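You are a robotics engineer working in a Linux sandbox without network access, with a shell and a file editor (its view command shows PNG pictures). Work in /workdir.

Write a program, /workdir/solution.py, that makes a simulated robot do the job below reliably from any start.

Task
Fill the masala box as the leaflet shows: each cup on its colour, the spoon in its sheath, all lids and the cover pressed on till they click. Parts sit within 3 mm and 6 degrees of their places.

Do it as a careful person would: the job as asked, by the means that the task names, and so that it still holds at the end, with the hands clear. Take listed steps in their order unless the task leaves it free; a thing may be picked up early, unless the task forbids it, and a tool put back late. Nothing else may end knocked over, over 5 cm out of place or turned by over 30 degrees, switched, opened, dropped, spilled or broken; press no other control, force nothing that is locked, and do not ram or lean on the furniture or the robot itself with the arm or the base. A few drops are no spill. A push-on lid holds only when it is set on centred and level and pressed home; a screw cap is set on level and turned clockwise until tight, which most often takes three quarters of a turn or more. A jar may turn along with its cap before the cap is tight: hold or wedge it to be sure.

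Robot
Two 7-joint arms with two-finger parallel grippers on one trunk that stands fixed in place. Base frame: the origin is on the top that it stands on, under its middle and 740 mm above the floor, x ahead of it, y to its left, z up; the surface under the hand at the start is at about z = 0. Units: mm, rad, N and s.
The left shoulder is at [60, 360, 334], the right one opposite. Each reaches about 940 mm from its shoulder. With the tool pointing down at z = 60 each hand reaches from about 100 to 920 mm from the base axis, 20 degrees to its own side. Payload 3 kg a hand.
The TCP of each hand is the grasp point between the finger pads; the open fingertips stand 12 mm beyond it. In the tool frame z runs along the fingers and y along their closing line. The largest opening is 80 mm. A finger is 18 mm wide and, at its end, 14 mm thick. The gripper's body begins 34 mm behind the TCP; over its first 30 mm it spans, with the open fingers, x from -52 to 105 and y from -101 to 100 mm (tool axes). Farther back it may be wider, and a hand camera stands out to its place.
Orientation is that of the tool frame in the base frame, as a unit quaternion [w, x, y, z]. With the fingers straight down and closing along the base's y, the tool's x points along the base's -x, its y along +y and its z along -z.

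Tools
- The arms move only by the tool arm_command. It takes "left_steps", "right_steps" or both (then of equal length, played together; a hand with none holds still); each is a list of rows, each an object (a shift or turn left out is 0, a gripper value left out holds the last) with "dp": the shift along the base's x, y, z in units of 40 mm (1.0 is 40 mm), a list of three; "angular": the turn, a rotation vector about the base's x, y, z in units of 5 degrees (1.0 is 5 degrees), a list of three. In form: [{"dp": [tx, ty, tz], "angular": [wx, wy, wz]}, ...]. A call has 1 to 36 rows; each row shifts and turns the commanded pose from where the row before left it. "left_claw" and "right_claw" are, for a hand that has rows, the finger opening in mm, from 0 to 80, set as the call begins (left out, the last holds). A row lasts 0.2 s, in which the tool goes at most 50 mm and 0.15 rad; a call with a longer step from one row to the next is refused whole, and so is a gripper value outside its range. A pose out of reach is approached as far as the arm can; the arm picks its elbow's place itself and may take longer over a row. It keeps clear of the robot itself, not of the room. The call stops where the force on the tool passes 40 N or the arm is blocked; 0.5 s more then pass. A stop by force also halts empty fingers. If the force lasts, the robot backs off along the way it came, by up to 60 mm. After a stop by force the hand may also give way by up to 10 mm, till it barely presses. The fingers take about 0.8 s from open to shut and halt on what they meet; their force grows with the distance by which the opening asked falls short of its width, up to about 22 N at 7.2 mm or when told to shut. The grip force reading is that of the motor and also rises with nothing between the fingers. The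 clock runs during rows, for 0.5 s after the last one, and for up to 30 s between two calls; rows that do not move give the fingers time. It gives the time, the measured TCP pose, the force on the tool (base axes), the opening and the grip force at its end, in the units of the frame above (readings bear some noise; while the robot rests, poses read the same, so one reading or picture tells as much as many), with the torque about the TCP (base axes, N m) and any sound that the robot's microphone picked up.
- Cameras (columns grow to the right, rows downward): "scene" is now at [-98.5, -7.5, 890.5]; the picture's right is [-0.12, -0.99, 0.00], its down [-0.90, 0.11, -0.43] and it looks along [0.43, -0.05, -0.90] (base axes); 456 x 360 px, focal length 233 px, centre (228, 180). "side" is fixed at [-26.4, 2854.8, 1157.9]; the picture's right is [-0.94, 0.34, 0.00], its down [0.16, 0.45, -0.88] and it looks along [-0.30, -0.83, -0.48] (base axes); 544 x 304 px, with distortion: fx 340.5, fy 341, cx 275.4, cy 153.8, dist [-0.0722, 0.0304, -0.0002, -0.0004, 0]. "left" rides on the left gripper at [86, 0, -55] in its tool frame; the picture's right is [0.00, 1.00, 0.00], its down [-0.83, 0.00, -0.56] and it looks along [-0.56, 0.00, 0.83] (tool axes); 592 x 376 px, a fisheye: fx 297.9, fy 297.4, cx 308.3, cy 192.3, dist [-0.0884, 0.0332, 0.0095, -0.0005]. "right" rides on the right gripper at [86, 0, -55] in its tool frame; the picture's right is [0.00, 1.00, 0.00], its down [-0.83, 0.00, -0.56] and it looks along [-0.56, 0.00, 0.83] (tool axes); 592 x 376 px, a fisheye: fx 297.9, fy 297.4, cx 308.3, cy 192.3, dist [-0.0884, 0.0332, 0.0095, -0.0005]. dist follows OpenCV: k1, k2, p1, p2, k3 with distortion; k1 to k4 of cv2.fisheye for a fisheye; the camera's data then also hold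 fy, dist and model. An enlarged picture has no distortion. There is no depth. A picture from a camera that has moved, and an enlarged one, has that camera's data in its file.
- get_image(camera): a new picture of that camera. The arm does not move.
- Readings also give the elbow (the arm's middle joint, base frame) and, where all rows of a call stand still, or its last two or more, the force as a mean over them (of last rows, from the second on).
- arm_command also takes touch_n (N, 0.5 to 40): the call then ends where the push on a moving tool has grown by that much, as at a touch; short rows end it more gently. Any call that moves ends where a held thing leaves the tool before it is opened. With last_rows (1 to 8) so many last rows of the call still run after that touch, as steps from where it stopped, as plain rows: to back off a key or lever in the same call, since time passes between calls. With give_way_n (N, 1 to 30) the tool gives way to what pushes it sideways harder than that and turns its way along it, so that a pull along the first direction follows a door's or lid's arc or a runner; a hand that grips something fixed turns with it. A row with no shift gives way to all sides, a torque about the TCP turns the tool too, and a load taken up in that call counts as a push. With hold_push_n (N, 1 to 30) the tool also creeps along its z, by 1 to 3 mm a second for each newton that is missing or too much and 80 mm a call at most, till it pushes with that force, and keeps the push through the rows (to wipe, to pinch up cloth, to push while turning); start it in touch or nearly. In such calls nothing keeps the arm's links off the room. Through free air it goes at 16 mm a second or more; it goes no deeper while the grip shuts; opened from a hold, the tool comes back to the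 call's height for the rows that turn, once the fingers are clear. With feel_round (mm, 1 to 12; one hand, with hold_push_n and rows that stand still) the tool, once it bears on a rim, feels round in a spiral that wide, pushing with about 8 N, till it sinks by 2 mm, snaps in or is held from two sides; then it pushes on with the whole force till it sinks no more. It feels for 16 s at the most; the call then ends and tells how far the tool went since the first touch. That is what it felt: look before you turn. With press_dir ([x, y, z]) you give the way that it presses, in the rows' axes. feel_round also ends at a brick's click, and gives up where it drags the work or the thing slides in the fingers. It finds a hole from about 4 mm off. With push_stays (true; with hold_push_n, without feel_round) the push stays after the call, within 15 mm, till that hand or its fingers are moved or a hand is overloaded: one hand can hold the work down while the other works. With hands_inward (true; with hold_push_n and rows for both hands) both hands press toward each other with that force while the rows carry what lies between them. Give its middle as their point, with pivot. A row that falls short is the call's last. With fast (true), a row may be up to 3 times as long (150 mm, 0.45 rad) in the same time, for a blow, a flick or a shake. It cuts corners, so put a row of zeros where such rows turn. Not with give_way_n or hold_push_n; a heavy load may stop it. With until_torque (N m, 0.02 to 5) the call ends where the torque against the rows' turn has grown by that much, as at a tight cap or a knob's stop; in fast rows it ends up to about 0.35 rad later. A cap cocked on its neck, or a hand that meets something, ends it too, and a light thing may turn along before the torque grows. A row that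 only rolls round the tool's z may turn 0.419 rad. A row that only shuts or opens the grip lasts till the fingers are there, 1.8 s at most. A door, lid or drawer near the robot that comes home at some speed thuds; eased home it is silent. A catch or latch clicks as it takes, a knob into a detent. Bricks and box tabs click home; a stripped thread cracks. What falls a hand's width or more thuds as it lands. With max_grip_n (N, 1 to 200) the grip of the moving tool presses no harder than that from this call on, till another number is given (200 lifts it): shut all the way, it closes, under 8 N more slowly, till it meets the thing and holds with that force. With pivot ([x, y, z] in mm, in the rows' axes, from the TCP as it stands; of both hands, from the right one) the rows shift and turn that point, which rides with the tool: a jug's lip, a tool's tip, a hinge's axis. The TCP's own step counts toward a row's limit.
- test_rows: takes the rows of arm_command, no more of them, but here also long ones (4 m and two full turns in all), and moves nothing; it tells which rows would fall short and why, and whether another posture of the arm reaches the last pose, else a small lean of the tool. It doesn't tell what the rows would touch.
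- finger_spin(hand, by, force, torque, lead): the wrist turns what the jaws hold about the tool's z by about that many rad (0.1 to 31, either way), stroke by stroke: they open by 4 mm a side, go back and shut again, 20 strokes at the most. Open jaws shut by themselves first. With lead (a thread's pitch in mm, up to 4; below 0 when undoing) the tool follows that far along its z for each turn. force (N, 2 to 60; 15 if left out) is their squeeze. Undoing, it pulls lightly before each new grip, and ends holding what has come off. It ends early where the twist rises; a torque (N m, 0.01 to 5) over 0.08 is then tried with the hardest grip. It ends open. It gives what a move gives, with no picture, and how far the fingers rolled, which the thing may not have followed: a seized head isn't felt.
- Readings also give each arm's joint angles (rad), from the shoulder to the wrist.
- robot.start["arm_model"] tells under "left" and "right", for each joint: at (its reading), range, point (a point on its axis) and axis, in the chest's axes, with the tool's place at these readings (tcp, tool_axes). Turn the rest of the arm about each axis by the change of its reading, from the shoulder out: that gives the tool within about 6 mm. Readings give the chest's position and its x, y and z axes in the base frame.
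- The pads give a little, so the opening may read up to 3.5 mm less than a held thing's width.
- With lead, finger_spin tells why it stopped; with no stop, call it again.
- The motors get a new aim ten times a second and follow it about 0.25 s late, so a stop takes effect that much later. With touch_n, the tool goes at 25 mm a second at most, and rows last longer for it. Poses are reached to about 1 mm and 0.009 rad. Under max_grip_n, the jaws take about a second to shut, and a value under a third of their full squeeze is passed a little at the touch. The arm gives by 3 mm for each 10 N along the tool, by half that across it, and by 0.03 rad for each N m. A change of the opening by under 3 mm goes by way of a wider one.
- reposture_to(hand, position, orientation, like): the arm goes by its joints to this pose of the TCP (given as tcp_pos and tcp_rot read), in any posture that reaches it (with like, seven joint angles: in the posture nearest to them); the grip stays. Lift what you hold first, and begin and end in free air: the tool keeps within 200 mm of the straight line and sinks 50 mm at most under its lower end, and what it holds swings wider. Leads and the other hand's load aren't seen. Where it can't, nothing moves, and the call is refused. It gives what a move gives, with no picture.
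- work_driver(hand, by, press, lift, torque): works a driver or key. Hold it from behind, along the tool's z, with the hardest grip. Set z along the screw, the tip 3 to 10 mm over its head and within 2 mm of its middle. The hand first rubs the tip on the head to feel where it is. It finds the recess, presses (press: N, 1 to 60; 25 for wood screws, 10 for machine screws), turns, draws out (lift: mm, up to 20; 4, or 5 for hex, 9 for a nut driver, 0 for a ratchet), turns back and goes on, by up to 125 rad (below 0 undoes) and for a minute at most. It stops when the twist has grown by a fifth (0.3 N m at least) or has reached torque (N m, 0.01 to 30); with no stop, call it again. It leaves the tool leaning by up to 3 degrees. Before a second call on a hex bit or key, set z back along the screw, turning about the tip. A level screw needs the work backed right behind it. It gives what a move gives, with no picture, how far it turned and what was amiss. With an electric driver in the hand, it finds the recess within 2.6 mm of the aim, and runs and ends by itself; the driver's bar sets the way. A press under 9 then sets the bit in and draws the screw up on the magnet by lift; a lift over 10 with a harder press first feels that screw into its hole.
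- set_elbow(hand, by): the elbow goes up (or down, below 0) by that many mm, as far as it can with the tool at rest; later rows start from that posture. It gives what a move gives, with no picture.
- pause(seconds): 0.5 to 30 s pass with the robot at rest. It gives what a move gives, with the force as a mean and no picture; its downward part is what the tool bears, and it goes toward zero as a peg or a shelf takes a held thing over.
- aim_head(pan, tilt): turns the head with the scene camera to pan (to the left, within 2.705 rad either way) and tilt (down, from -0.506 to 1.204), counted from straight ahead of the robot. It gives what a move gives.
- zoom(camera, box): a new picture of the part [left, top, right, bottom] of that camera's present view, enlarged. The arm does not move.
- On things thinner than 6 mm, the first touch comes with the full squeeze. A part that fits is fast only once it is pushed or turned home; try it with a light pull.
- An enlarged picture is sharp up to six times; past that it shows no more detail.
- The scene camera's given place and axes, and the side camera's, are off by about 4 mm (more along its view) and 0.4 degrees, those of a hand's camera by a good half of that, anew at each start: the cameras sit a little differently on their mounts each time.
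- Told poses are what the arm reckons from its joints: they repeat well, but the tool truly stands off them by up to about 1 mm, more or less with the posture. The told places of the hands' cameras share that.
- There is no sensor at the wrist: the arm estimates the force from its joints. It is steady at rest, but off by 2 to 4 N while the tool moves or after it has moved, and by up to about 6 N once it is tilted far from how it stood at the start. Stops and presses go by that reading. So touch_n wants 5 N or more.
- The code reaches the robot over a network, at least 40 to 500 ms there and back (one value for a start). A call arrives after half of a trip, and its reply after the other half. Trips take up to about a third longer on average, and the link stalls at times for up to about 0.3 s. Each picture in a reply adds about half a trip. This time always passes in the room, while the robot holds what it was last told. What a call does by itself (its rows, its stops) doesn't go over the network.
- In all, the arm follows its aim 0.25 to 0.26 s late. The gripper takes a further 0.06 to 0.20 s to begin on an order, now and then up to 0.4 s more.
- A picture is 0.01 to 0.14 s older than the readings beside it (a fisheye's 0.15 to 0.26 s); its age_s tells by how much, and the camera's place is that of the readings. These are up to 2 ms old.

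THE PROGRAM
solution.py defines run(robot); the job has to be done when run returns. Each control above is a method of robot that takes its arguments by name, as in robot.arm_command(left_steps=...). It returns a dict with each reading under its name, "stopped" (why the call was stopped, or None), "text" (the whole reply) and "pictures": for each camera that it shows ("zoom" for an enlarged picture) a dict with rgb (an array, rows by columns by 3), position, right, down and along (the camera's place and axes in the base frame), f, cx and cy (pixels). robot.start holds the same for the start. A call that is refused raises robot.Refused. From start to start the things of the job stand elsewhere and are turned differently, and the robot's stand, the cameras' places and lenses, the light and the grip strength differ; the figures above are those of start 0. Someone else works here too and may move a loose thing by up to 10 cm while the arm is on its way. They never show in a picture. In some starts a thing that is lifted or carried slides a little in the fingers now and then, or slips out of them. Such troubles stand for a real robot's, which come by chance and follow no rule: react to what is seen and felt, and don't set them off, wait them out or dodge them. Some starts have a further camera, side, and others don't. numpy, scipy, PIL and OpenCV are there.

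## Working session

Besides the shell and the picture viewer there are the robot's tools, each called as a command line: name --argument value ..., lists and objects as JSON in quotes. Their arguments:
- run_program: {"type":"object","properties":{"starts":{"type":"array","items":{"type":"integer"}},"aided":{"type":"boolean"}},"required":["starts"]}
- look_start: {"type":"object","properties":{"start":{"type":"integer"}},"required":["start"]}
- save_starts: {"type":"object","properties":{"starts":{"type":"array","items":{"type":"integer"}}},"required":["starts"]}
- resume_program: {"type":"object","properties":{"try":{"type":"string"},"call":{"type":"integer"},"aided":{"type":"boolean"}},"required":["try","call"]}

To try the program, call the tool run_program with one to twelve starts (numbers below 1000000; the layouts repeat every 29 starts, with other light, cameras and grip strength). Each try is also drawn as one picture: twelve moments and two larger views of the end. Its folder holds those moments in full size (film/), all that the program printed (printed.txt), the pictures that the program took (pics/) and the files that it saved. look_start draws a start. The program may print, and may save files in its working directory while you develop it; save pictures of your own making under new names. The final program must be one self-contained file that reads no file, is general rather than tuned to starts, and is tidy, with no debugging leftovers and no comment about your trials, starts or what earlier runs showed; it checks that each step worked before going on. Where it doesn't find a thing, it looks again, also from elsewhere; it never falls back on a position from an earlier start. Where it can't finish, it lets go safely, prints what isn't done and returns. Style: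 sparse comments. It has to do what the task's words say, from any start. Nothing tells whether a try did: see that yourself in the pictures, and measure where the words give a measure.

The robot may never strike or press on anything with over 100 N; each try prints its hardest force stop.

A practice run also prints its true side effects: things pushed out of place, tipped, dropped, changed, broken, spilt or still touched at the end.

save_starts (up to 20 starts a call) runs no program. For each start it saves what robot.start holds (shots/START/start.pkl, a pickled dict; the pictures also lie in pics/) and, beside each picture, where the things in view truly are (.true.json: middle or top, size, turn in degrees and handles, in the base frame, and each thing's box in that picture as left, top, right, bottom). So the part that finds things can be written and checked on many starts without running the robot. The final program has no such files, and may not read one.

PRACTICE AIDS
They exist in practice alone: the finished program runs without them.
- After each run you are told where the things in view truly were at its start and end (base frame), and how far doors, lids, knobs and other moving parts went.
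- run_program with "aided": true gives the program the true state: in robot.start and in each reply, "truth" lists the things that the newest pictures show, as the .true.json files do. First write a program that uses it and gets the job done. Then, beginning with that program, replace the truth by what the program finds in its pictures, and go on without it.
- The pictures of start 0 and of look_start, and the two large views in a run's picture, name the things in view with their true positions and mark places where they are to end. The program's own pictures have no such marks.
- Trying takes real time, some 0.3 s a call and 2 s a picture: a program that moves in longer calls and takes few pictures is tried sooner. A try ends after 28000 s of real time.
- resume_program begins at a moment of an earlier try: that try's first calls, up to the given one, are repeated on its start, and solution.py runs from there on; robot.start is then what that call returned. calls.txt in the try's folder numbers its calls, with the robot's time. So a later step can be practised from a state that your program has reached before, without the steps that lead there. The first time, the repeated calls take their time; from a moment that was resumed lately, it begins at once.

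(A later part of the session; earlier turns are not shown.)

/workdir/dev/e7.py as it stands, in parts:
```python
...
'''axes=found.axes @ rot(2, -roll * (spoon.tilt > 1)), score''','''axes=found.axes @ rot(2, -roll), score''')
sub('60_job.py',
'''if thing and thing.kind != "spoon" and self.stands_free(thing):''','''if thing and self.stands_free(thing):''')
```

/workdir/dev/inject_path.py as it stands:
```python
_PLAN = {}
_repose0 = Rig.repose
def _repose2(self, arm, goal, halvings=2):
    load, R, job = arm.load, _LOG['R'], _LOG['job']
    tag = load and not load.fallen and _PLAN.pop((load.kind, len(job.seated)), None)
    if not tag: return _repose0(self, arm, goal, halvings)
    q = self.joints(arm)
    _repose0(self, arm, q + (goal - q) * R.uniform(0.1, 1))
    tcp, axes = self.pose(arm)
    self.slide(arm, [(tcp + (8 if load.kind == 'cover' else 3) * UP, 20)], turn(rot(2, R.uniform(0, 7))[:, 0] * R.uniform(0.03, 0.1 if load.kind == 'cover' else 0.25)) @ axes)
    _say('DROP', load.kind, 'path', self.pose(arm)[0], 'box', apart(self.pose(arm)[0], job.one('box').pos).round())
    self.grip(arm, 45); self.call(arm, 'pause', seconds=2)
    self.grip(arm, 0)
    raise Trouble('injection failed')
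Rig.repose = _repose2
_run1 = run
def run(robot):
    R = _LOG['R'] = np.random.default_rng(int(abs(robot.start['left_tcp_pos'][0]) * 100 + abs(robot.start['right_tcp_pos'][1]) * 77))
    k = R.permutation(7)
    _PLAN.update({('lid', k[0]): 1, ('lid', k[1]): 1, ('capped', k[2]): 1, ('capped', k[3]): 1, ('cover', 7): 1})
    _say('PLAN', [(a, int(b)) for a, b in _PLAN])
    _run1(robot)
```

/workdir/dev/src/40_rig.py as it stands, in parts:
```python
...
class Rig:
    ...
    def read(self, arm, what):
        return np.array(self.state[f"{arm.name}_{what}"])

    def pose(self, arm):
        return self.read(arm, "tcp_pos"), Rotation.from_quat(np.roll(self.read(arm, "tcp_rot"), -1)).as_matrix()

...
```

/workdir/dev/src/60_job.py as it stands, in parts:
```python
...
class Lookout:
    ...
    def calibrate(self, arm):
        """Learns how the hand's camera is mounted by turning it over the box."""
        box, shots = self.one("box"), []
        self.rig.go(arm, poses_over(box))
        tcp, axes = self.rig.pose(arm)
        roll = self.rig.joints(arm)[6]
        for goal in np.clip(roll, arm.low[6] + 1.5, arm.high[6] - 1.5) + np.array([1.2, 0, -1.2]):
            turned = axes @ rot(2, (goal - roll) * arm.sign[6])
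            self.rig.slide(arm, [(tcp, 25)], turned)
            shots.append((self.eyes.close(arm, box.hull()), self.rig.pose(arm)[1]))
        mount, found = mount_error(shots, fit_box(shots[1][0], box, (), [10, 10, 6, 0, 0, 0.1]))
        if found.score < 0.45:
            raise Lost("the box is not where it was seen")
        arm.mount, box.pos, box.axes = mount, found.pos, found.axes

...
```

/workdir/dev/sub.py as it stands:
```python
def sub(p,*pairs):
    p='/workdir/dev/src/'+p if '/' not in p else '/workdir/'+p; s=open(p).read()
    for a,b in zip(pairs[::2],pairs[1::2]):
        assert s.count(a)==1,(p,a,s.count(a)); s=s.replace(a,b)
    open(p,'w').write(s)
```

```bash
cd /workdir; python - <<'P'
exec(open('dev/sub.py').read())
sub('60_job.py','''            tcp, axes = self.rig.pose(arm)
            if arm.load is None and arm.opening < 20:''','''            tcp, _ = self.rig.pose(arm)
            if arm.load is None and arm.opening < 20:''')
sub('dev/inject_path.py',"{('lid', k[0]): 1, ('lid', k[1]): 1, ('capped', k[2]): 1, ('capped', k[3]): 1, ('cover', 7): 1}","{('lid', k[0]): 1, ('lid', k[1]): 1, ('capped', k[2]): 1}")
P
cat dev/debug.py | head -120; dev/build.sh debug dev/inject_path.py; cat dev/rep.sh; df -h /workdir | tail -1
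```

```text
# ================= dev only
import pickle as _pk, time as _tm, traceback as _tb
np.set_printoptions(precision=1, suppress=True, linewidth=200)
_LOG = dict(truth={}, n=0, shots=[], t0=_tm.time(), depth=0)
_NAMES = {'box': 'masala box', 'lid': 'cup lid', 'spoon': 'spice spoon', 'cover': 'window cover'}
def _true(t):
    T = _LOG.get('last') or []
    name = _NAMES.get(t.kind, f'{t.spice} cup')
    h = 18.5 if t.kind == 'capped' else SIZE[t.kind][1] / 2
    c = [u for u in T if u['name'] == name]
    if not c: return ''
    u = min(c, key=lambda u: np.linalg.norm(t.at(h) - u['centre']))
    return f" err {t.at(h) - u['centre']} tilt {u['tilt']}" + (f" yaw {u['yaw'] + 90}" if t.kind in ('box', 'spoon') else '')
def _d(x):
    if isinstance(x, Thing): return f"<{x.kind}{' ' + x.spice if x.spice else ''} {x.pos} t{np.degrees(x.tilt):.1f}" + (f" y{np.degrees(np.arctan2(x.axes[1, 0], x.axes[0, 0])):.1f}" if x.kind in ('box', 'spoon') else '') + f" s{x.score:.2f}>"
    if isinstance(x, Arm): return x.name
    if isinstance(x, Berth): return 'B' + _d(x.on)
    if isinstance(x, Approach): return f"way {x.end} lean {np.degrees(between(x.axes[:, 2], -UP)):.0f} yaw {np.degrees(np.arctan2(-x.axes[1, 0], -x.axes[0, 0])):.0f}"
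    if isinstance(x, (tuple, list)): return '(' + ', '.join(map(_d, x[:4])) + ')'
    if isinstance(x, (float, np.floating)): return f'{x:.1f}'
    if isinstance(x, (str, int, bool, np.bool_)) or x is None: return str(x)
    return '.'
_print = print
def _say(*a):
    with open('log.txt', 'a') as fh: _print(f"[{_LOG['n']:3d} {_LOG.get('t', 0):3.0f}]" + '  ' * _LOG['depth'], *a, file=fh)
def print(*a):
    _say('PRINT', *a)
    if str(a[0]).startswith(('Not done', 'The masala', 'wall', 'Trace')): _print(*a)
class _Spy:
    def __init__(s, r): s.r, s.start, s.Refused = r, r.start, r.Refused
    def __getattr__(s, k):
        def f(**a):
            out = getattr(s.r, k)(**a)
            _LOG['n'] += 1; _LOG['t'] = out.get('time', _LOG.get('t'))
            if a.get('feel_round') or a.get('hold_push_n'): _say('!', {q: v for q, v in a.items() if 'steps' not in q}, [l[:200] for l in out['text'].split('\n') if not l.startswith(('left', 'right', 'chest', 'head', 'time', 'truth'))], [out[h[:-5] + 'tcp_pos'] for h in a if 'steps' in h])
            if out.get('truth') and out.get('pictures'): _LOG['last'] = out['truth']
            odd = [l for l in out['text'].split('\n') if l.startswith('heard') or 'reach' in l and 'every row is in' not in l]
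            if out.get('stopped') or odd: _say('!', k, (out.get('stopped') or '').replace('the force on the tool changed by as much as was asked', 'TOUCH')[:(46 if 'changed by as' in (out.get('stopped') or '') else 250)], [o[:160] for o in odd])
            return out
        return f
def _wrap(cls, name, pre=False, post=True):
    f = getattr(cls, name)
    def g(self, *a, **k):
        if pre: _say(name, _d(a))
        _LOG['depth'] += pre
        try: out = f(self, *a, **k)
        finally: _LOG['depth'] -= pre
        if post: _say(name, '->', _d(out), post(self, out, *a) if callable(post) else '')
        return out
    setattr(cls, name, g)
for _n in ('pick', 'put_down', 'search', 'press_on', 'set_in', 'fill', 'clear_hands', 'shift', 'retrieve', 'stand_up'): _wrap(Job, _n, True, False)
_wrap(Job, 'survey', True, lambda s, o: ''.join('\n        ' + _d(t) for t in s.room.things) + f' {s.room.right_wall} {s.room.back_wall} {np.array(s.room.leaflet)}')
_wrap(Job, 'calibrate', False, lambda s, o, arm: f'{arm.name} {arm.mount[:3]} {np.degrees(arm.mount[3:]) * 10}')
_wrap(Job, 'measure', False, lambda s, o, v, b: _true(o) if o else '')
_wrap(Job, 'measure_load', False, lambda s, o, arm, v: f'{arm.load.pos} ax {np.degrees(arm.load.axis[:2])} s{arm.load.score:.2f}' + _true(arm.load.carried(*s.rig.pose(arm))))
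_wrap(Job, 'lower', False, lambda s, o, arm, way, *b: f"{_d(way)} off {s.rig.pose(arm)[0] - way.end} F {s.rig.read(arm, 'wrist_force')}")
_wrap(Job, 'choose', False, lambda s, o, *a: f'pitch {np.degrees(np.arctan2(o[1].axis[0], -o[1].axis[2])):.0f}' if o[0] else '')
_wrap(Rig, 'grip', False)
_wrap(Job, 'find_fallen', False, lambda s, o, d, t: _true(replace(o or d, spice=d.spice or (s.capped or [0])[-1])) + (' FREE' if o and s.stands_free(o) else ''))
_wrap(Job, 'sits', False, lambda s, o, arm, t, b: f'{_d(t)} box' + _true(b.on))
_wrap(Job, 'inspect', False, lambda s, o, arm, t: f'{arm.name} {_d(t)}' + _true(t))
_call = Rig.call
def _call2(self, arm, control, **k):
    try: return _call(self, arm, control, **k)
    except NoWay as e:
        _say('REFUSED', arm.name, e, self.joints(arm).round(2).tolist(), np.round(k.get('like', 0), 2).tolist(), self.pose(arm)[0], np.array(k.get('position', 0))); raise
    except Lost as e:
        _say('SLIP', arm.name, control, self.pose(arm)[0]); raise
Rig.call = _call2
_reaches = Rig.reaches
def _reaches2(self, arm, way):
    ok = _reaches(self, arm, way)
    if not ok: _say('UNREACHED', arm.name, _d(way), self.joints(arm).round(2).tolist())
    return ok
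Rig.reaches = _reaches2
def _keep(f):
    def g(self, arm, picture):
        v = f(self, arm, picture)
        if _KEEP:
            pic = dict(picture, rgb=cv2.imencode('.png', picture['rgb'])[1])
            with open('shots.pkl', 'ab') as fh:
                _pk.dump(dict(n=_LOG['n'], arm=arm.name, pic=pic, pose=self.rig.pose(arm), opening=arm.opening, mount=arm.mount, balance=self.balance[arm], load=arm.load and vars(arm.load), truth=_LOG.get('last'),
                              things=[vars(t).copy() for t in self.rig.room.things], seated=list(_LOG['job'].seated)), fh)
        return v
    return g
_KEEP = True
Eyes.view = _keep(Eyes.view)
_init = Job.__init__
def _init2(self, robot): _init(self, robot); _LOG['job'] = self
Job.__init__ = _init2
_run = run
def run(robot):
    try: _run(_Spy(robot))
    except Exception: print(_tb.format_exc())
    print('wall %.0f cpu %.0f calls %d rss %d' % (_tm.time() - _LOG['t0'], _tm.process_time(), _LOG['n'], __import__('resource').getrusage(0).ru_maxrss / 1024))
2027 lines
#!/bin/bash
cd /workdir; grep -E "PRINT|SLIP|REFUSED|UNREACHED|sits -> False|DROP" runs/$1*/log.txt | grep -v "wall \|is filled" | sed -e 's/runs.[0-9]*_//' -e 's/.log.txt//' -e 's/  */ /g' -e 's/reposture_to was refused: it found no way there; nothing moved/noway/' | cut -c1-${W:-150}
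/dev/vda        252G   22G   61G  26% /
```

run_program --starts '[613,614,615,616,617,618,619,620,621,622,623,624]' --aided true

```text
start 613: the program ran to its end; ended at 1735 s after 902 calls; force stops 0; side effects: none; picture: runs/038_start613/film.png
truly, at the start (base frame, mm): masala box middle [397.0, -188.0, 33.0], turned -90.0 degrees; salt cup middle [431.0, 44.0, 31.0], turned 59.0 degrees; turmeric cup middle [343.0, -1.0, 27.0], turned -77.0 degrees; pepper cup middle [407.0, 283.0, 31.0], turned -60.0 degrees; chilli cup middle [195.0, 118.0, 25.0], turned 55.0 degrees; cardamom cup middle [438.0, 152.0, 31.0], turned 114.0 degrees; coriander cup middle [292.0, 262.0, 31.0], turned 175.0 degrees; fenugreek cup middle [563.0, 249.0, 19.0], turned 70.0 degrees; spice spoon middle [252.0, 45.0, 41.0], turned -90.0 degrees; cup lid middle [203.0, -72.0, 12.0], turned -159.0 degrees; cup lid middle [285.0, 115.0, 24.0], turned -3.0 degrees; cup lid middle [208.0, 235.0, 22.0], turned -59.0 degrees; cup lid middle [260.0, 352.0, 12.0], turned 131.0 degrees; cup lid middle [401.0, -363.0, 24.0], turned -42.0 degrees; cup lid middle [156.0, -259.0, 12.0], turned -97.0 degrees; cup lid middle [208.0, -577.0, 24.0], turned 113.0 degrees
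truly, at the end (base frame, mm): masala box middle [397.0, -188.0, 33.0], turned -90.0 degrees; salt cup middle [397.0, -187.0, 23.0], turned 38.0 degrees; turmeric cup middle [403.0, -250.0, 32.0], turned -76.0 degrees; pepper cup middle [453.0, -221.0, 23.0], turned -120.0 degrees; chilli cup middle [454.0, -157.0, 23.0], turned 74.0 degrees; cardamom cup middle [398.0, -125.0, 23.0], turned 54.0 degrees; coriander cup middle [292.0, 262.0, 31.0], turned 175.0 degrees; fenugreek cup middle [563.0, 249.0, 19.0], turned 70.0 degrees; spice spoon middle [482.0, -189.0, 33.0], turned -91.0 degrees; cup lid middle [397.0, -187.0, 46.0], turned 159.0 degrees; cup lid middle [454.0, -157.0, 46.0], turned 31.0 degrees; cup lid middle [208.0, 235.0, 22.0], turned -59.0 degrees; cup lid middle [380.0, -256.0, 34.0], turned -71.0 degrees; cup lid middle [398.0, -125.0, 46.0], turned -99.0 degrees; cup lid middle [156.0, -259.0, 12.0], turned -97.0 degrees; cup lid middle [453.0, -221.0, 46.0], turned -77.0 degrees
Not done: turmeric cup capped and seated; fenugreek cup capped and seated; coriander cup capped and seated; cover pressed on
wall 3433 cpu 817 calls 901 rss 289

start 614: the program ran to its end; ended at 993 s after 634 calls; force stops 0; side effects: none; picture: runs/038_start614/film.png
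truly, at the start (base frame, mm): masala box middle [407.0, -167.0, 33.0], turned -95.0 degrees; salt cup middle [556.0, 155.0, 19.0], turned 91.0 degrees; turmeric cup middle [205.0, -158.0, 19.0], turned 2.0 degrees; pepper cup middle [483.0, 111.0, 31.0], turned -99.0 degrees; chilli cup middle [253.0, 215.0, 31.0], turned 74.0 degrees; cardamom cup middle [443.0, 341.0, 19.0], turned 20.0 degrees; coriander cup middle [289.0, 346.0, 19.0], turned -53.0 degrees; fenugreek cup middle [358.0, 132.0, 31.0], turned -115.0 degrees; spice spoon middle [252.0, 45.0, 41.0], turned -90.0 degrees; cup lid middle [398.0, 243.0, 24.0], turned -146.0 degrees; cup lid middle [166.0, 184.0, 12.0], turned 97.0 degrees; cup lid middle [180.0, -49.0, 12.0], turned 21.0 degrees; cup lid middle [506.0, 242.0, 24.0], turned -18.0 degrees; cup lid middle [183.0, -245.0, 12.0], turned 136.0 degrees; cup lid middle [305.0, -607.0, 20.0], turned -32.0 degrees; window cover middle [418.0, -445.0, 30.0], turned -90.0 degrees
truly, at the end (base frame, mm): masala box middle [406.0, -167.0, 33.0], turned -99.0 degrees; salt cup middle [405.0, -167.0, 23.0], turned 88.0 degrees; turmeric cup middle [396.0, -231.0, 23.0], turned -17.0 degrees; pepper cup middle [456.0, -208.0, 23.0], turned 72.0 degrees; chilli cup middle [466.0, -145.0, 23.0], turned 84.0 degrees; cardamom cup middle [416.0, -103.0, 23.0], turned 82.0 degrees; coriander cup middle [357.0, -127.0, 23.0], turned -74.0 degrees; fenugreek cup middle [347.0, -190.0, 23.0], turned 176.0 degrees; spice spoon middle [490.0, -182.0, 33.0], turned -99.0 degrees; cup lid middle [466.0, -145.0, 46.0], turned -175.0 degrees; cup lid middle [396.0, -231.0, 46.0], turned 117.0 degrees; cup lid middle [456.0, -208.0, 46.0], turned -168.0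 degrees; cup lid middle [405.0, -167.0, 46.0], turned -148.0 degrees; cup lid middle [357.0, -127.0, 46.0], turned 95.0 degrees; cup lid middle [347.0, -190.0, 46.0], turned 15.0 degrees; cup lid middle [416.0, -103.0, 46.0], turned 38.0 degrees
The masala box is filled and closed.
wall 1830 cpu 218 calls 634 rss 287

start 615: the program ran to its end; ended at 1102 s after 672 calls; force stops 0; side effects: none; picture: runs/038_start615/film.png
truly, at the start (base frame, mm): masala box middle [372.0, -245.0, 33.0], turned -90.0 degrees; salt cup middle [582.0, 38.0, 19.0], turned -112.0 degrees; turmeric cup middle [425.0, 248.0, 19.0], turned 13.0 degrees; pepper cup middle [494.0, -87.0, 31.0], turned -3.0 degrees; chilli cup middle [366.0, 122.0, 31.0], turned -179.0 degrees; cardamom cup middle [545.0, 153.0, 25.0], turned -6.0 degrees; coriander cup middle [329.0, 218.0, 25.0], turned 96.0 degrees; fenugreek cup middle [220.0, -245.0, 19.0], turned -55.0 degrees; spice spoon middle [252.0, -55.0, 41.0], turned -90.0 degrees; cup lid middle [174.0, -61.0, 12.0], turned 29.0 degrees; cup lid middle [388.0, -78.0, 24.0], turned 4.0 degrees; cup lid middle [246.0, 197.0, 24.0], turned 25.0 degrees; cup lid middle [402.0, 35.0, 24.0], turned 31.0 degrees; cup lid middle [239.0, -403.0, 22.0], turned -37.0 degrees; cup lid middle [238.0, -580.0, 24.0], turned 27.0 degrees; cup lid middle [173.0, -678.0, 12.0], turned 102.0 degrees
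truly, at the end (base frame, mm): masala box middle [373.0, -245.0, 33.0], turned -90.0 degrees; salt cup middle [373.0, -245.0, 23.0], turned -151.0 degrees; turmeric cup middle [372.0, -309.0, 23.0], turned 93.0 degrees; pepper cup middle [428.0, -278.0, 23.0], turned 177.0 degrees; chilli cup middle [428.0, -214.0, 23.0], turned 71.0 degrees; cardamom cup middle [372.0, -182.0, 23.0], turned -103.0 degrees; coriander cup middle [318.0, -214.0, 23.0], turned 66.0 degrees; fenugreek cup middle [317.0, -278.0, 23.0], turned -65.0 degrees; spice spoon middle [457.0, -245.0, 33.0], turned -91.0 degrees; cup lid middle [428.0, -278.0, 46.0], turned -131.0 degrees; cup lid middle [428.0, -214.0, 46.0], turned -140.0 degrees; cup lid middle [372.0, -182.0, 46.0], turned 87.0 degrees; cup lid middle [373.0, -245.0, 46.0], turned 35.0 degrees; cup lid middle [318.0, -214.0, 46.0], turned -110.0 degrees; cup lid middle [317.0, -278.0, 46.0], turned 96.0 degrees; cup lid middle [372.0, -309.0, 46.0], turned -105.0 degrees
The masala box is filled and closed.
wall 2049 cpu 255 calls 671 rss 285

start 616: the program ran to its end; ended at 1487 s after 888 calls; force stops 0; side effects: none; picture: runs/038_start616/film.png
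truly, at the start (base frame, mm): masala box middle [339.0, -49.0, 33.0], turned 91.0 degrees; salt cup middle [491.0, 176.0, 31.0], turned -175.0 degrees; turmeric cup middle [500.0, 12.0, 19.0], turned -81.0 degrees; pepper cup middle [555.0, 269.0, 19.0], turned 173.0 degrees; chilli cup middle [408.0, 255.0, 31.0], turned -90.0 degrees; cardamom cup middle [334.0, 291.0, 31.0], turned 14.0 degrees; coriander cup middle [563.0, 349.0, 19.0], turned 23.0 degrees; fenugreek cup middle [166.0, 105.0, 19.0], turned 171.0 degrees; cup lid middle [324.0, 135.0, 24.0], turned 68.0 degrees; cup lid middle [308.0, 440.0, 12.0], turned -27.0 degrees; cup lid middle [205.0, 423.0, 18.0], turned -111.0 degrees; cup lid middle [239.0, 305.0, 24.0], turned -116.0 degrees; cup lid middle [152.0, 26.0, 12.0], turned -90.0 degrees; cup lid middle [157.0, -144.0, 12.0], turned 80.0 degrees; cup lid middle [296.0, -503.0, 20.0], turned -71.0 degrees; window cover middle [418.0, -345.0, 30.0], turned -90.0 degrees
truly, at the end (base frame, mm): masala box middle [339.0, -49.0, 33.0], turned 91.0 degrees; salt cup middle [339.0, -48.0, 23.0], turned -174.0 degrees; turmeric cup middle [337.0, 16.0, 23.0], turned -19.0 degrees; pepper cup middle [283.0, -18.0, 23.0], turned 154.0 degrees; chilli cup middle [285.0, -82.0, 23.0], turned -95.0 degrees; cardamom cup middle [341.0, -113.0, 23.0], turned -145.0 degrees; coriander cup middle [563.0, 349.0, 19.0], turned 23.0 degrees; fenugreek cup middle [395.0, -15.0, 23.0], turned 153.0 degrees; spice spoon middle [254.0, -51.0, 33.0], turned 91.0 degrees; cup lid middle [339.0, -48.0, 46.0], turned 60.0 degrees; cup lid middle [283.0, -18.0, 46.0], turned -96.0 degrees; cup lid middle [395.0, -15.0, 46.0], turned 151.0 degrees; cup lid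 middle [341.0, -113.0, 46.0], turned 32.0 degrees; cup lid middle [337.0, 16.0, 46.0], turned 152.0 degrees; cup lid middle [285.0, -82.0, 46.0], turned 66.0 degrees; cup lid middle [468.0, -380.0, 38.0], turned -44.0 degrees
Not done: coriander cup capped and seated; cover pressed on
wall 2923 cpu 537 calls 888 rss 287

start 617: the program ran to its end; ended at 1051 s after 629 calls; force stops 0; side effects: none; picture: runs/038_start617/film.png
truly, at the start (base frame, mm): masala box middle [391.0, -175.0, 33.0], turned -96.0 degrees; salt cup middle [496.0, -5.0, 26.0], turned -8.0 degrees; turmeric cup middle [391.0, 87.0, 31.0], turned 76.0 degrees; pepper cup middle [586.0, 168.0, 19.0], turned -110.0 degrees; chilli cup middle [160.0, 127.0, 19.0], turned -23.0 degrees; cardamom cup middle [521.0, 251.0, 31.0], turned 4.0 degrees; coriander cup middle [171.0, 225.0, 19.0], turned 152.0 degrees; fenugreek cup middle [174.0, 34.0, 19.0], turned 96.0 degrees; cup lid middle [377.0, 211.0, 24.0], turned -113.0 degrees; cup lid middle [493.0, 343.0, 12.0], turned 88.0 degrees; cup lid middle [218.0, -79.0, 12.0], turned -151.0 degrees; cup lid middle [242.0, 330.0, 12.0], turned 25.0 degrees; cup lid middle [171.0, -178.0, 12.0], turned 92.0 degrees; cup lid middle [443.0, -346.0, 24.0], turned -65.0 degrees; window cover middle [431.0, -564.0, 30.0], turned -68.0 degrees; masala leaflet middle [649.0, -141.0, 133.0], turned -89.0 degrees
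truly, at the end (base frame, mm): masala box middle [391.0, -175.0, 33.0], turned -96.0 degrees; salt cup middle [392.0, -176.0, 23.0], turned -25.0 degrees; turmeric cup middle [385.0, -239.0, 23.0], turned 76.0 degrees; pepper cup middle [444.0, -213.0, 23.0], turned 155.0 degrees; chilli cup middle [450.0, -149.0, 23.0], turned 2.0 degrees; cardamom cup middle [398.0, -111.0, 23.0], turned -2.0 degrees; coriander cup middle [340.0, -138.0, 23.0], turned -144.0 degrees; fenugreek cup middle [334.0, -201.0, 23.0], turned 79.0 degrees; spice spoon middle [476.0, -184.0, 33.0], turned -95.0 degrees; cup lid middle [450.0, -149.0, 46.0], turned -149.0 degrees; cup lid middle [392.0, -176.0, 46.0], turned 32.0 degrees; cup lid middle [444.0, -213.0, 46.0], turned -137.0 degrees; cup lid middle [340.0, -138.0, 46.0], turned 88.0 degrees; cup lid middle [385.0, -239.0, 46.0], turned 72.0 degrees; cup lid middle [398.0, -111.0, 46.0], turned 111.0 degrees; cup lid middle [334.0, -201.0, 46.0], turned 130.0 degrees
The masala box is filled and closed.
wall 1896 cpu 220 calls 629 rss 283

start 618: the program ran to its end; ended at 1199 s after 672 calls; force stops 0; side effects: none; picture: runs/038_start618/film.png
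truly, at the start (base frame, mm): masala box middle [381.0, -124.0, 33.0], turned -88.0 degrees; salt cup middle [504.0, 69.0, 31.0], turned 85.0 degrees; turmeric cup middle [408.0, 55.0, 31.0], turned -90.0 degrees; pepper cup middle [487.0, 155.0, 31.0], turned -90.0 degrees; chilli cup middle [572.0, 292.0, 19.0], turned 31.0 degrees; cardamom cup middle [436.0, 257.0, 31.0], turned 76.0 degrees; coriander cup middle [573.0, 204.0, 19.0], turned -144.0 degrees; fenugreek cup middle [188.0, 38.0, 19.0], turned -170.0 degrees; cup lid middle [323.0, 50.0, 24.0], turned -3.0 degrees; cup lid middle [345.0, 355.0, 12.0], turned 127.0 degrees; cup lid middle [173.0, 288.0, 12.0], turned 121.0 degrees; cup lid middle [203.0, 139.0, 20.0], turned -109.0 degrees; cup lid middle [223.0, -271.0, 18.0], turned 91.0 degrees; window cover middle [442.0, -549.0, 29.0], turned 87.0 degrees; masala leaflet middle [651.0, -67.0, 133.0], turned -90.0 degrees; spice board middle [372.0, 155.0, 16.0], turned -90.0 degrees
truly, at the end (base frame, mm): masala box middle [385.0, -123.0, 33.0], turned -91.0 degrees; salt cup middle [386.0, -124.0, 23.0], turned 74.0 degrees; turmeric cup middle [385.0, -187.0, 23.0], turned -31.0 degrees; pepper cup middle [440.0, -157.0, 23.0], turned -116.0 degrees; chilli cup middle [441.0, -93.0, 23.0], turned 87.0 degrees; cardamom cup middle [386.0, -59.0, 23.0], turned 104.0 degrees; coriander cup middle [331.0, -91.0, 23.0], turned 106.0 degrees; fenugreek cup middle [330.0, -155.0, 23.0], turned -125.0 degrees; spice spoon middle [471.0, -125.0, 33.0], turned -90.0 degrees; cup lid middle [386.0, -124.0, 46.0], turned -4.0 degrees; cup lid middle [440.0, -157.0, 46.0], turned 108.0 degrees; cup lid middle [331.0, -91.0, 46.0], turned 112.0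 degrees; cup lid middle [386.0, -59.0, 46.0], turned -157.0 degrees; cup lid middle [385.0, -187.0, 46.0], turned 9.0 degrees; cup lid middle [330.0, -155.0, 46.0], turned -141.0 degrees; cup lid middle [441.0, -93.0, 46.0], turned 178.0 degrees
The masala box is filled and closed.
wall 2176 cpu 279 calls 668 rss 285

start 619: the program ran to its end; ended at 1146 s after 631 calls; force stops 0; side effects: none; picture: runs/038_start619/film.png
truly, at the start (base frame, mm): masala box middle [372.0, -245.0, 33.0], turned -90.0 degrees; salt cup middle [484.0, -105.0, 26.0], turned 170.0 degrees; turmeric cup middle [318.0, 236.0, 19.0], turned -7.0 degrees; pepper cup middle [527.0, 235.0, 19.0], turned -14.0 degrees; chilli cup middle [486.0, 65.0, 31.0], turned -120.0 degrees; cardamom cup middle [587.0, 143.0, 19.0], turned -174.0 degrees; coriander cup middle [330.0, 138.0, 31.0], turned 159.0 degrees; fenugreek cup middle [390.0, 236.0, 19.0], turned 6.0 degrees; cup lid middle [333.0, -67.0, 24.0], turned 92.0 degrees; cup lid middle [161.0, 185.0, 12.0], turned 102.0 degrees; cup lid middle [166.0, 71.0, 12.0], turned -63.0 degrees; cup lid middle [384.0, 19.0, 24.0], turned 52.0 degrees; cup lid middle [188.0, -328.0, 12.0], turned -139.0 degrees; cup lid middle [302.0, -728.0, 12.0], turned 167.0 degrees; window cover middle [382.0, -473.0, 30.0], turned 96.0 degrees; masala leaflet middle [642.0, -245.0, 133.0], turned -90.0 degrees
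truly, at the end (base frame, mm): masala box middle [372.0, -245.0, 33.0], turned -90.0 degrees; salt cup middle [371.0, -244.0, 23.0], turned 149.0 degrees; turmeric cup middle [372.0, -308.0, 23.0], turned 119.0 degrees; pepper cup middle [428.0, -277.0, 23.0], turned 146.0 degrees; chilli cup middle [428.0, -212.0, 23.0], turned -71.0 degrees; cardamom cup middle [372.0, -181.0, 23.0], turned -24.0 degrees; coriander cup middle [317.0, -213.0, 23.0], turned 169.0 degrees; fenugreek cup middle [317.0, -276.0, 23.0], turned 56.0 degrees; spice spoon middle [457.0, -244.0, 33.0], turned -91.0 degrees; cup lid middle [372.0, -308.0, 46.0], turned 84.0 degrees; cup lid middle [372.0, -181.0, 46.0], turned -149.0 degrees; cup lid middle [428.0, -277.0, 46.0], turned 118.0 degrees; cup lid middle [371.0, -244.0, 46.0], turned 72.0 degrees; cup lid middle [317.0, -213.0, 46.0], turned 97.0 degrees; cup lid middle [317.0, -276.0, 46.0], turned 142.0 degrees; cup lid middle [428.0, -212.0, 46.0], turned -134.0 degrees
The masala box is filled and closed.
wall 2036 cpu 240 calls 629 rss 287

start 620: the program ran to its end; ended at 1539 s after 753 calls; force stops 0; side effects: none; picture: runs/038_start620/film.png
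truly, at the start (base frame, mm): masala box middle [214.0, -20.0, 33.0], turned -2.0 degrees; salt cup middle [459.0, -37.0, 19.0], turned -52.0 degrees; turmeric cup middle [278.0, 260.0, 31.0], turned -129.0 degrees; pepper cup middle [334.0, 371.0, 31.0], turned -85.0 degrees; chilli cup middle [294.0, 448.0, 19.0], turned 74.0 degrees; cardamom cup middle [487.0, 355.0, 31.0], turned -90.0 degrees; coriander cup middle [459.0, 446.0, 19.0], turned 110.0 degrees; fenugreek cup middle [170.0, 234.0, 19.0], turned 65.0 degrees; spice spoon middle [252.0, 145.0, 41.0], turned -90.0 degrees; cup lid middle [572.0, 361.0, 12.0], turned -92.0 degrees; cup lid middle [579.0, 280.0, 12.0], turned -77.0 degrees; cup lid middle [191.0, 433.0, 12.0], turned -29.0 degrees; cup lid middle [187.0, 147.0, 18.0], turned 23.0 degrees; cup lid middle [277.0, -212.0, 24.0], turned 168.0 degrees; cup lid middle [162.0, -247.0, 12.0], turned 74.0 degrees; window cover middle [436.0, -404.0, 30.0], turned -80.0 degrees
truly, at the end (base frame, mm): masala box middle [215.0, -20.0, 33.0], turned -2.0 degrees; salt cup middle [215.0, -20.0, 23.0], turned -74.0 degrees; turmeric cup middle [279.0, -22.0, 23.0], turned -141.0 degrees; pepper cup middle [249.0, 34.0, 23.0], turned -127.0 degrees; chilli cup middle [185.0, 37.0, 23.0], turned 2.0 degrees; cardamom cup middle [151.0, -18.0, 23.0], turned 67.0 degrees; coriander cup middle [181.0, -74.0, 23.0], turned 48.0 degrees; fenugreek cup middle [246.0, -77.0, 23.0], turned 3.0 degrees; spice spoon middle [218.0, 65.0, 33.0], turned -2.0 degrees; cup lid middle [215.0, -20.0, 46.0], turned 156.0 degrees; cup lid middle [249.0, 34.0, 46.0], turned -100.0 degrees; cup lid middle [246.0, -77.0, 46.0], turned 177.0 degrees; cup lid middle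 [151.0, -18.0, 46.0], turned 109.0 degrees; cup lid middle [185.0, 37.0, 46.0], turned 147.0 degrees; cup lid middle [181.0, -74.0, 46.0], turned 12.0 degrees; cup lid middle [279.0, -22.0, 46.0], turned 66.0 degrees
The masala box is filled and closed.
wall 2379 cpu 297 calls 753 rss 285

start 621: the program ran to its end; ended at 1665 s after 926 calls; force stops 0; side effects: none; picture: runs/038_start621/film.png
truly, at the start (base frame, mm): masala box middle [401.0, -172.0, 33.0], turned -104.0 degrees; salt cup middle [173.0, 59.0, 19.0], turned -8.0 degrees; turmeric cup middle [412.0, -8.0, 25.0], turned 83.0 degrees; pepper cup middle [526.0, 149.0, 31.0], turned -36.0 degrees; chilli cup middle [420.0, 83.0, 31.0], turned 133.0 degrees; cardamom cup middle [570.0, 237.0, 19.0], turned -75.0 degrees; coriander cup middle [429.0, 249.0, 31.0], turned -74.0 degrees; fenugreek cup middle [259.0, 341.0, 19.0], turned 146.0 degrees; spice spoon middle [252.0, 45.0, 41.0], turned -90.0 degrees; cup lid middle [399.0, 345.0, 12.0], turned -89.0 degrees; cup lid middle [329.0, 177.0, 24.0], turned -90.0 degrees; cup lid middle [174.0, 245.0, 12.0], turned 98.0 degrees; cup lid middle [189.0, -25.0, 12.0], turned 152.0 degrees; cup lid middle [200.0, -135.0, 12.0], turned 172.0 degrees; cup lid middle [246.0, -362.0, 24.0], turned 179.0 degrees; window cover middle [389.0, -462.0, 30.0], turned 174.0 degrees
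truly, at the end (base frame, mm): masala box middle [401.0, -172.0, 33.0], turned -104.0 degrees; salt cup middle [401.0, -171.0, 23.0], turned -1.0 degrees; turmeric cup middle [386.0, -235.0, 23.0], turned -2.0 degrees; pepper cup middle [448.0, -216.0, 23.0], turned 120.0 degrees; chilli cup middle [462.0, -155.0, 23.0], turned -20.0 degrees; cardamom cup middle [416.0, -110.0, 23.0], turned -169.0 degrees; coriander cup middle [429.0, 249.0, 31.0], turned -74.0 degrees; fenugreek cup middle [340.0, -190.0, 23.0], turned -97.0 degrees; spice spoon middle [484.0, -191.0, 33.0], turned -104.0 degrees; cup lid middle [416.0, -110.0, 46.0], turned -107.0 degrees; cup lid middle [401.0, -171.0, 46.0], turned -124.0 degrees; cup lid middle [340.0, -190.0, 46.0], turned -145.0 degrees; cup lid middle [448.0, -216.0, 46.0], turned -52.0 degrees; cup lid middle [462.0, -155.0, 46.0], turned 29.0 degrees; cup lid middle [355.0, 5.0, 24.0], turned -100.0 degrees; cup lid middle [386.0, -235.0, 46.0], turned -105.0 degrees
Not done: coriander cup capped and seated; cover pressed on
wall 3083 cpu 616 calls 925 rss 289

start 622: the program ran to its end; ended at 1514 s after 914 calls; force stops 0; side effects: none; picture: runs/038_start622/film.png
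truly, at the start (base frame, mm): masala box middle [387.0, -192.0, 33.0], turned -87.0 degrees; salt cup middle [346.0, 192.0, 31.0], turned -163.0 degrees; turmeric cup middle [169.0, 0.0, 19.0], turned 83.0 degrees; pepper cup middle [303.0, 77.0, 31.0], turned 138.0 degrees; chilli cup middle [408.0, 105.0, 31.0], turned -90.0 degrees; cardamom cup middle [483.0, 283.0, 19.0], turned 164.0 degrees; coriander cup middle [383.0, 289.0, 19.0], turned 165.0 degrees; fenugreek cup middle [200.0, -110.0, 19.0], turned -177.0 degrees; spice spoon middle [252.0, -5.0, 41.0], turned -90.0 degrees; cup lid middle [229.0, 295.0, 12.0], turned -153.0 degrees; cup lid middle [402.0, -30.0, 24.0], turned 101.0 degrees; cup lid middle [181.0, 91.0, 12.0], turned -140.0 degrees; cup lid middle [532.0, 191.0, 23.0], turned 175.0 degrees; cup lid middle [224.0, -302.0, 12.0], turned 78.0 degrees; cup lid middle [220.0, -596.0, 24.0], turned -119.0 degrees; window cover middle [409.0, -571.0, 30.0], turned -90.0 degrees
truly, at the end (base frame, mm): masala box middle [387.0, -192.0, 33.0], turned -87.0 degrees; salt cup middle [387.0, -191.0, 23.0], turned 170.0 degrees; turmeric cup middle [390.0, -256.0, 23.0], turned 146.0 degrees; pepper cup middle [444.0, -220.0, 23.0], turned 51.0 degrees; chilli cup middle [441.0, -157.0, 23.0], turned -177.0 degrees; cardamom cup middle [384.0, -128.0, 23.0], turned -162.0 degrees; coriander cup middle [383.0, 289.0, 19.0], turned 165.0 degrees; fenugreek cup middle [334.0, -226.0, 23.0], turned -154.0 degrees; spice spoon middle [472.0, -187.0, 33.0], turned -88.0 degrees; cup lid middle [384.0, -128.0, 46.0], turned -150.0 degrees; cup lid middle [387.0, -191.0, 46.0], turned 74.0 degrees; cup lid middle [444.0, -220.0, 46.0], turned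 173.0 degrees; cup lid middle [441.0, -157.0, 46.0], turned 129.0 degrees; cup lid middle [334.0, -226.0, 46.0], turned -3.0 degrees; cup lid middle [390.0, -256.0, 46.0], turned 42.0 degrees; cup lid middle [325.0, -615.0, 38.0], turned -136.0 degrees
Not done: coriander cup capped and seated; cover pressed on
wall 3067 cpu 589 calls 914 rss 283

start 623: the program ran to its end; ended at 1767 s after 948 calls; force stops 0; side effects: none; picture: runs/038_start623/film.png
truly, at the start (base frame, mm): masala box middle [377.0, -273.0, 33.0], turned -84.0 degrees; salt cup middle [410.0, 44.0, 31.0], turned 80.0 degrees; turmeric cup middle [170.0, -115.0, 19.0], turned 83.0 degrees; pepper cup middle [349.0, -99.0, 28.0], turned 147.0 degrees; chilli cup middle [283.0, 244.0, 19.0], turned -41.0 degrees; cardamom cup middle [489.0, -83.0, 31.0], turned -117.0 degrees; coriander cup middle [483.0, 138.0, 31.0], turned 135.0 degrees; fenugreek cup middle [545.0, 226.0, 19.0], turned 156.0 degrees; spice spoon middle [252.0, -55.0, 41.0], turned -90.0 degrees; cup lid middle [377.0, 151.0, 24.0], turned -71.0 degrees; cup lid middle [413.0, 240.0, 12.0], turned 170.0 degrees; cup lid middle [259.0, 136.0, 24.0], turned -145.0 degrees; cup lid middle [157.0, 179.0, 12.0], turned -60.0 degrees; cup lid middle [155.0, -454.0, 12.0], turned 92.0 degrees; cup lid middle [191.0, -354.0, 12.0], turned -29.0 degrees; cup lid middle [263.0, -740.0, 12.0], turned 94.0 degrees
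truly, at the end (base frame, mm): masala box middle [375.0, -272.0, 33.0], turned -85.0 degrees; salt cup middle [376.0, -272.0, 23.0], turned 115.0 degrees; turmeric cup middle [308.0, -265.0, 40.0], turned 21.0 degrees; pepper cup middle [434.0, -299.0, 23.0], turned 169.0 degrees; chilli cup middle [428.0, -235.0, 23.0], turned -5.0 degrees; cardamom cup middle [370.0, -208.0, 23.0], turned -172.0 degrees; coriander cup middle [483.0, 138.0, 31.0], turned 135.0 degrees; fenugreek cup middle [545.0, 226.0, 19.0], turned 156.0 degrees; spice spoon middle [460.0, -264.0, 33.0], turned -85.0 degrees; cup lid middle [434.0, -299.0, 46.0], turned 15.0 degrees; cup lid middle [376.0, -272.0, 46.0], turned 176.0 degrees; cup lid middle [370.0, -208.0, 46.0], turned -160.0 degrees; cup lid middle [311.0, -259.0, 17.0], turned 96.0 degrees; cup lid middle [155.0, -454.0, 12.0], turned 92.0 degrees; cup lid middle [191.0, -354.0, 12.0], turned -29.0 degrees; cup lid middle [428.0, -235.0, 46.0], turned 179.0 degrees
Not done: turmeric cup capped and seated; fenugreek cup capped and seated; coriander cup capped and seated; cover pressed on
wall 3480 cpu 848 calls 948 rss 295

start 624: the program ran to its end; ended at 1178 s after 690 calls; force stops 0; side effects: none; picture: runs/038_start624/film.png
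truly, at the start (base frame, mm): masala box middle [334.0, -256.0, 33.0], turned 15.0 degrees; salt cup middle [562.0, 36.0, 19.0], turned 80.0 degrees; turmeric cup middle [174.0, 72.0, 19.0], turned -19.0 degrees; pepper cup middle [324.0, 229.0, 19.0], turned -127.0 degrees; chilli cup middle [463.0, -19.0, 31.0], turned -19.0 degrees; cardamom cup middle [545.0, 147.0, 25.0], turned -150.0 degrees; coriander cup middle [378.0, 75.0, 31.0], turned 6.0 degrees; fenugreek cup middle [374.0, -64.0, 31.0], turned 76.0 degrees; spice spoon middle [252.0, -55.0, 41.0], turned -90.0 degrees; cup lid middle [177.0, 194.0, 12.0], turned 88.0 degrees; cup lid middle [268.0, 59.0, 24.0], turned 57.0 degrees; cup lid middle [458.0, 241.0, 12.0], turned -43.0 degrees; cup lid middle [193.0, -46.0, 19.0], turned 77.0 degrees; cup lid middle [164.0, -488.0, 12.0], turned 45.0 degrees; cup lid middle [341.0, -450.0, 24.0], turned -102.0 degrees; cup lid middle [265.0, -680.0, 24.0], turned -104.0 degrees
truly, at the end (base frame, mm): masala box middle [334.0, -255.0, 33.0], turned 15.0 degrees; salt cup middle [334.0, -256.0, 23.0], turned 35.0 degrees; turmeric cup middle [396.0, -239.0, 23.0], turned -144.0 degrees; pepper cup middle [351.0, -193.0, 23.0], turned -21.0 degrees; chilli cup middle [289.0, -210.0, 23.0], turned -23.0 degrees; cardamom cup middle [272.0, -272.0, 23.0], turned 143.0 degrees; coriander cup middle [318.0, -318.0, 23.0], turned 72.0 degrees; fenugreek cup middle [380.0, -300.0, 23.0], turned 11.0 degrees; spice spoon middle [312.0, -173.0, 33.0], turned 15.0 degrees; cup lid middle [380.0, -300.0, 46.0], turned 60.0 degrees; cup lid middle [289.0, -210.0, 46.0], turned 42.0 degrees; cup lid middle [334.0, -256.0, 46.0], turned -165.0 degrees; cup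 lid middle [272.0, -272.0, 46.0], turned 142.0 degrees; cup lid middle [318.0, -318.0, 46.0], turned -139.0 degrees; cup lid middle [396.0, -239.0, 46.0], turned -165.0 degrees; cup lid middle [351.0, -193.0, 46.0], turned 52.0 degrees
The masala box is filled and closed.
wall 2164 cpu 286 calls 688 rss 280
```

```bash
cd /workdir; for s in 616 621 622; do echo == $s; grep -E "DROP|SLIP|find_fallen|PRINT" runs/038_start$s/log.txt | cut -c1-170 | sed 's/  */ /g' | head -32; done
```

```text
== 616
[190 270] DROP capped path [401.3 69.8 167.6] box 135.0
[193 276] SLIP left arm_command [401.3 69.7 167.4]
[193 276] PRINT chilli cup capped and seated: the capped slipped out of the left hand
[198 281] find_fallen -> <capped [424.9 62.1 -1.9] t1.6 s0.66> err [ 0.4 -0. -2.4] tilt 0 FREE
[326 488] DROP lid path [ 471.2 -376.7 113.4] box 353.0
[329 493] SLIP right arm_command [ 471.2 -376.8 113.4]
[329 493] PRINT cardamom cup capped and seated: the lid slipped out of the right hand
[335 499] find_fallen -> <lid [ 467.7 -380.1 23. ] t0.4 s0.66> err [-0.3 -0.2 -3. ] tilt 0
[335 499] PRINT picking up what fell: the lid is out of reach
[339 508] find_fallen -> <lid [ 467.5 -379.9 22.4] t0.6 s0.67> err [-0.5 0.1 -3.6] tilt 0
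[339 508] PRINT picking up what fell: the lid is out of reach
[343 517] find_fallen -> <lid [ 467.8 -379.9 22.4] t0.2 s0.67> err [-0.2 0.1 -3.6] tilt 0
[343 517] PRINT picking up what fell: the lid is out of reach
[347 526] find_fallen -> <lid [ 467.6 -380.2 24. ] t0.5 s0.77> err [-0.4 -0.3 -2. ] tilt 0
[347 526] PRINT picking up what fell: the lid is out of reach
[354 538] find_fallen -> <lid [ 468.1 -379.9 23.9] t0.4 s0.73> err [ 0. 0.1 -2.1] tilt 0
[354 538] PRINT picking up what fell: the lid is out of reach
[363 566] find_fallen -> <lid [ 467.2 -379.9 24.7] t0.7 s0.72> err [-0.7 -0.1 -1.3] tilt 0
[363 566] PRINT picking up what fell: the lid is out of reach
[371 598] find_fallen -> <lid [ 468.2 -379.8 23.2] t0.7 s0.74> err [ 0.1 0.2 -2.8] tilt 0
[371 598] PRINT picking up what fell: the lid is out of reach
[383 638] find_fallen -> <lid [ 469.1 -380. 23.9] t0.7 s0.74> err [ 1.2 -0.1 -2.1] tilt 0
[383 638] PRINT picking up what fell: the lid is out of reach
[569 967] PRINT coriander cup capped and seated: the lid is out of reach
[570 967] PRINT coriander cup capped and seated: the lid is out of reach
[615 1042] PRINT coriander cup capped and seated: the lid is out of reach
[659 1119] PRINT coriander cup capped and seated: the lid is out of reach
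[773 1301] PRINT coriander cup capped and seated: no lid is to be seen
[887 1482] PRINT coriander cup capped and seated: no lid is to be seen
[888 1487] PRINT Not done: coriander cup capped and seated; cover pressed on
[888 1487] PRINT wall 2923 cpu 537 calls 888 rss 287
== 621
[241 369] DROP lid path [496. 292.5 128.5] box 475.0
[244 374] SLIP right arm_command [495.9 292.5 128.5]
[244 374] PRINT cardamom cup capped and seated: the lid slipped out of the right hand
[253 386] find_fallen -> <lid [487.7 365.3 23.4] t179.4 s0.70> err [-1.4 -0.6 -0.6] tilt 180
[277 438] find_fallen -> <lid [297.6 141.3 35.6] t149.5 s0.66> err [-1.4 0.3 0.3] tilt 150
[301 482] find_fallen -> <lid [350.4 95.6 7.4] t4.9 s0.67> err [-1.1 -0.5 -4.7] tilt 0 FREE
[410 649] DROP capped path [430. -81.9 159.2] box 96.0
[413 654] SLIP right arm_command [430. -82. 159.2]
[413 654] PRINT turmeric cup capped and seated: the capped slipped out of the right hand
[419 659] find_fallen -> <capped [414.2 -67.7 29.3] t85.0 s0.64> err [0.8 0.6 2.9] tilt 85
[580 940] DROP lid path [ 331.2 -300.5 125.8] box 145.0
[583 945] SLIP left arm_command [ 332. -300.8 125.9]
[583 945] PRINT coriander cup capped and seated: the lid slipped out of the left hand
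[592 956] find_fallen -> <lid [ 392.8 -300.6 23.7] t149.7 s0.72> err [ 0.9 -0.1 0.4] tilt 150
[625 1013] find_fallen -> None err [ 7.8 48.6 22. ] tilt 123
[635 1044] find_fallen -> None err [ 7.8 48.6 22. ] tilt 123
[644 1082] find_fallen -> None err [ 7.8 48.6 22. ] tilt 123
[654 1116] find_fallen -> None err [ 7.8 48.6 22. ] tilt 123
[665 1155] find_fallen -> None err [ 7.8 48.6 22. ] tilt 123
[675 1201] find_fallen -> None err [ 7.8 48.6 22. ] tilt 123
[684 1240] find_fallen -> None err [ 7.8 48.6 22. ] tilt 123
[804 1465] PRINT coriander cup capped and seated: no lid is to be seen
[924 1660] PRINT coriander cup capped and seated: no lid is to be seen
[925 1664] PRINT Not done: coriander cup capped and seated; cover pressed on
[925 1664] PRINT wall 3083 cpu 616 calls 925 rss 289
== 622
[136 196] DROP capped path [372.5 167. 144.9] box 359.0
[139 201] SLIP right arm_command [372.7 166.9 145. ]
[139 201] PRINT salt cup capped and seated: the capped slipped out of the right hand
[144 205] find_fallen -> <capped [365.1 170.8 9.3] t3.3 s0.61> err [ 0.4 0.8 -3.3] tilt 0 FREE
[345 515] DROP lid path [ 318.9 -618.3 133.8] box 432.0
[348 520] SLIP right arm_command [ 319. -618.2 133.7]
[348 520] PRINT turmeric cup capped and seated: the lid slipped out of the right hand
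[355 528] find_fallen -> <lid [ 325.6 -614.2 24.5] t0.5 s0.68> err [ 0.7 0.8 -1.5] tilt 0
[355 528] PRINT picking up what fell: the lid is out of reach
[359 538] find_fallen -> <lid [ 325.7 -614.2 24. ] t0.8 s0.69> err [ 0.9 0.8 -2. ] tilt 0
[359 538] PRINT picking up what fell: the lid is out of reach
[369 548] find_fallen -> <lid [ 325.6 -613.6 23.7] t1.0 s0.64> err [ 0.4 1.4 -2.3] tilt 0
[369 548] PRINT picking up what fell: the lid is out of reach
[379 578] find_fallen -> <lid [ 326.1 -613.8 23.6] t1.6 s0.67> err [ 0.8 1.1 -2.4] tilt 0
[379 578] PRINT picking up what fell: the lid is out of reach
[389 623] find_fallen -> <lid [ 325.8 -614.3 24.2] t1.1 s0.70> err [ 0.8 0.5 -1.8] tilt 0
[389 623] PRINT picking up what fell: the lid is out of reach
[397 658] find_fallen -> <lid [ 325.7 -614. 24.3] t1.4 s0.77> err [ 0.7 0.7 -1.7] tilt 0
[397 658] PRINT picking up what fell: the lid is out of reach
[405 691] find_fallen -> <lid [ 325.5 -613.9 23.5] t1.6 s0.65> err [ 0.2 1. -2.5] tilt 0
[405 691] PRINT picking up what fell: the lid is out of reach
[413 723] find_fallen -> <lid [ 325.3 -614.3 23.7] t0.6 s0.65> err [ 0.2 0.7 -2.3] tilt 0
[413 723] PRINT picking up what fell: the lid is out of reach
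[605 1038] DROP lid path [ 258.4 -426.8 104.7] box 268.0
[608 1043] SLIP right arm_command [ 258.6 -427. 104.4]
[608 1043] PRINT fenugreek cup capped and seated: the lid slipped out of the right hand
[614 1049] find_fallen -> <lid [ 250.9 -423.1 8.5] t0.4 s0.71> err [-0.1 0.8 -3.5] tilt 0 FREE
[784 1316] PRINT coriander cup capped and seated: no lid is to be seen
[913 1508] PRINT coriander cup capped and seated: no lid is to be seen
[914 1514] PRINT Not done: coriander cup capped and seated; cover pressed on
[914 1514] PRINT wall 3067 cpu 589 calls 914 rss 283
```

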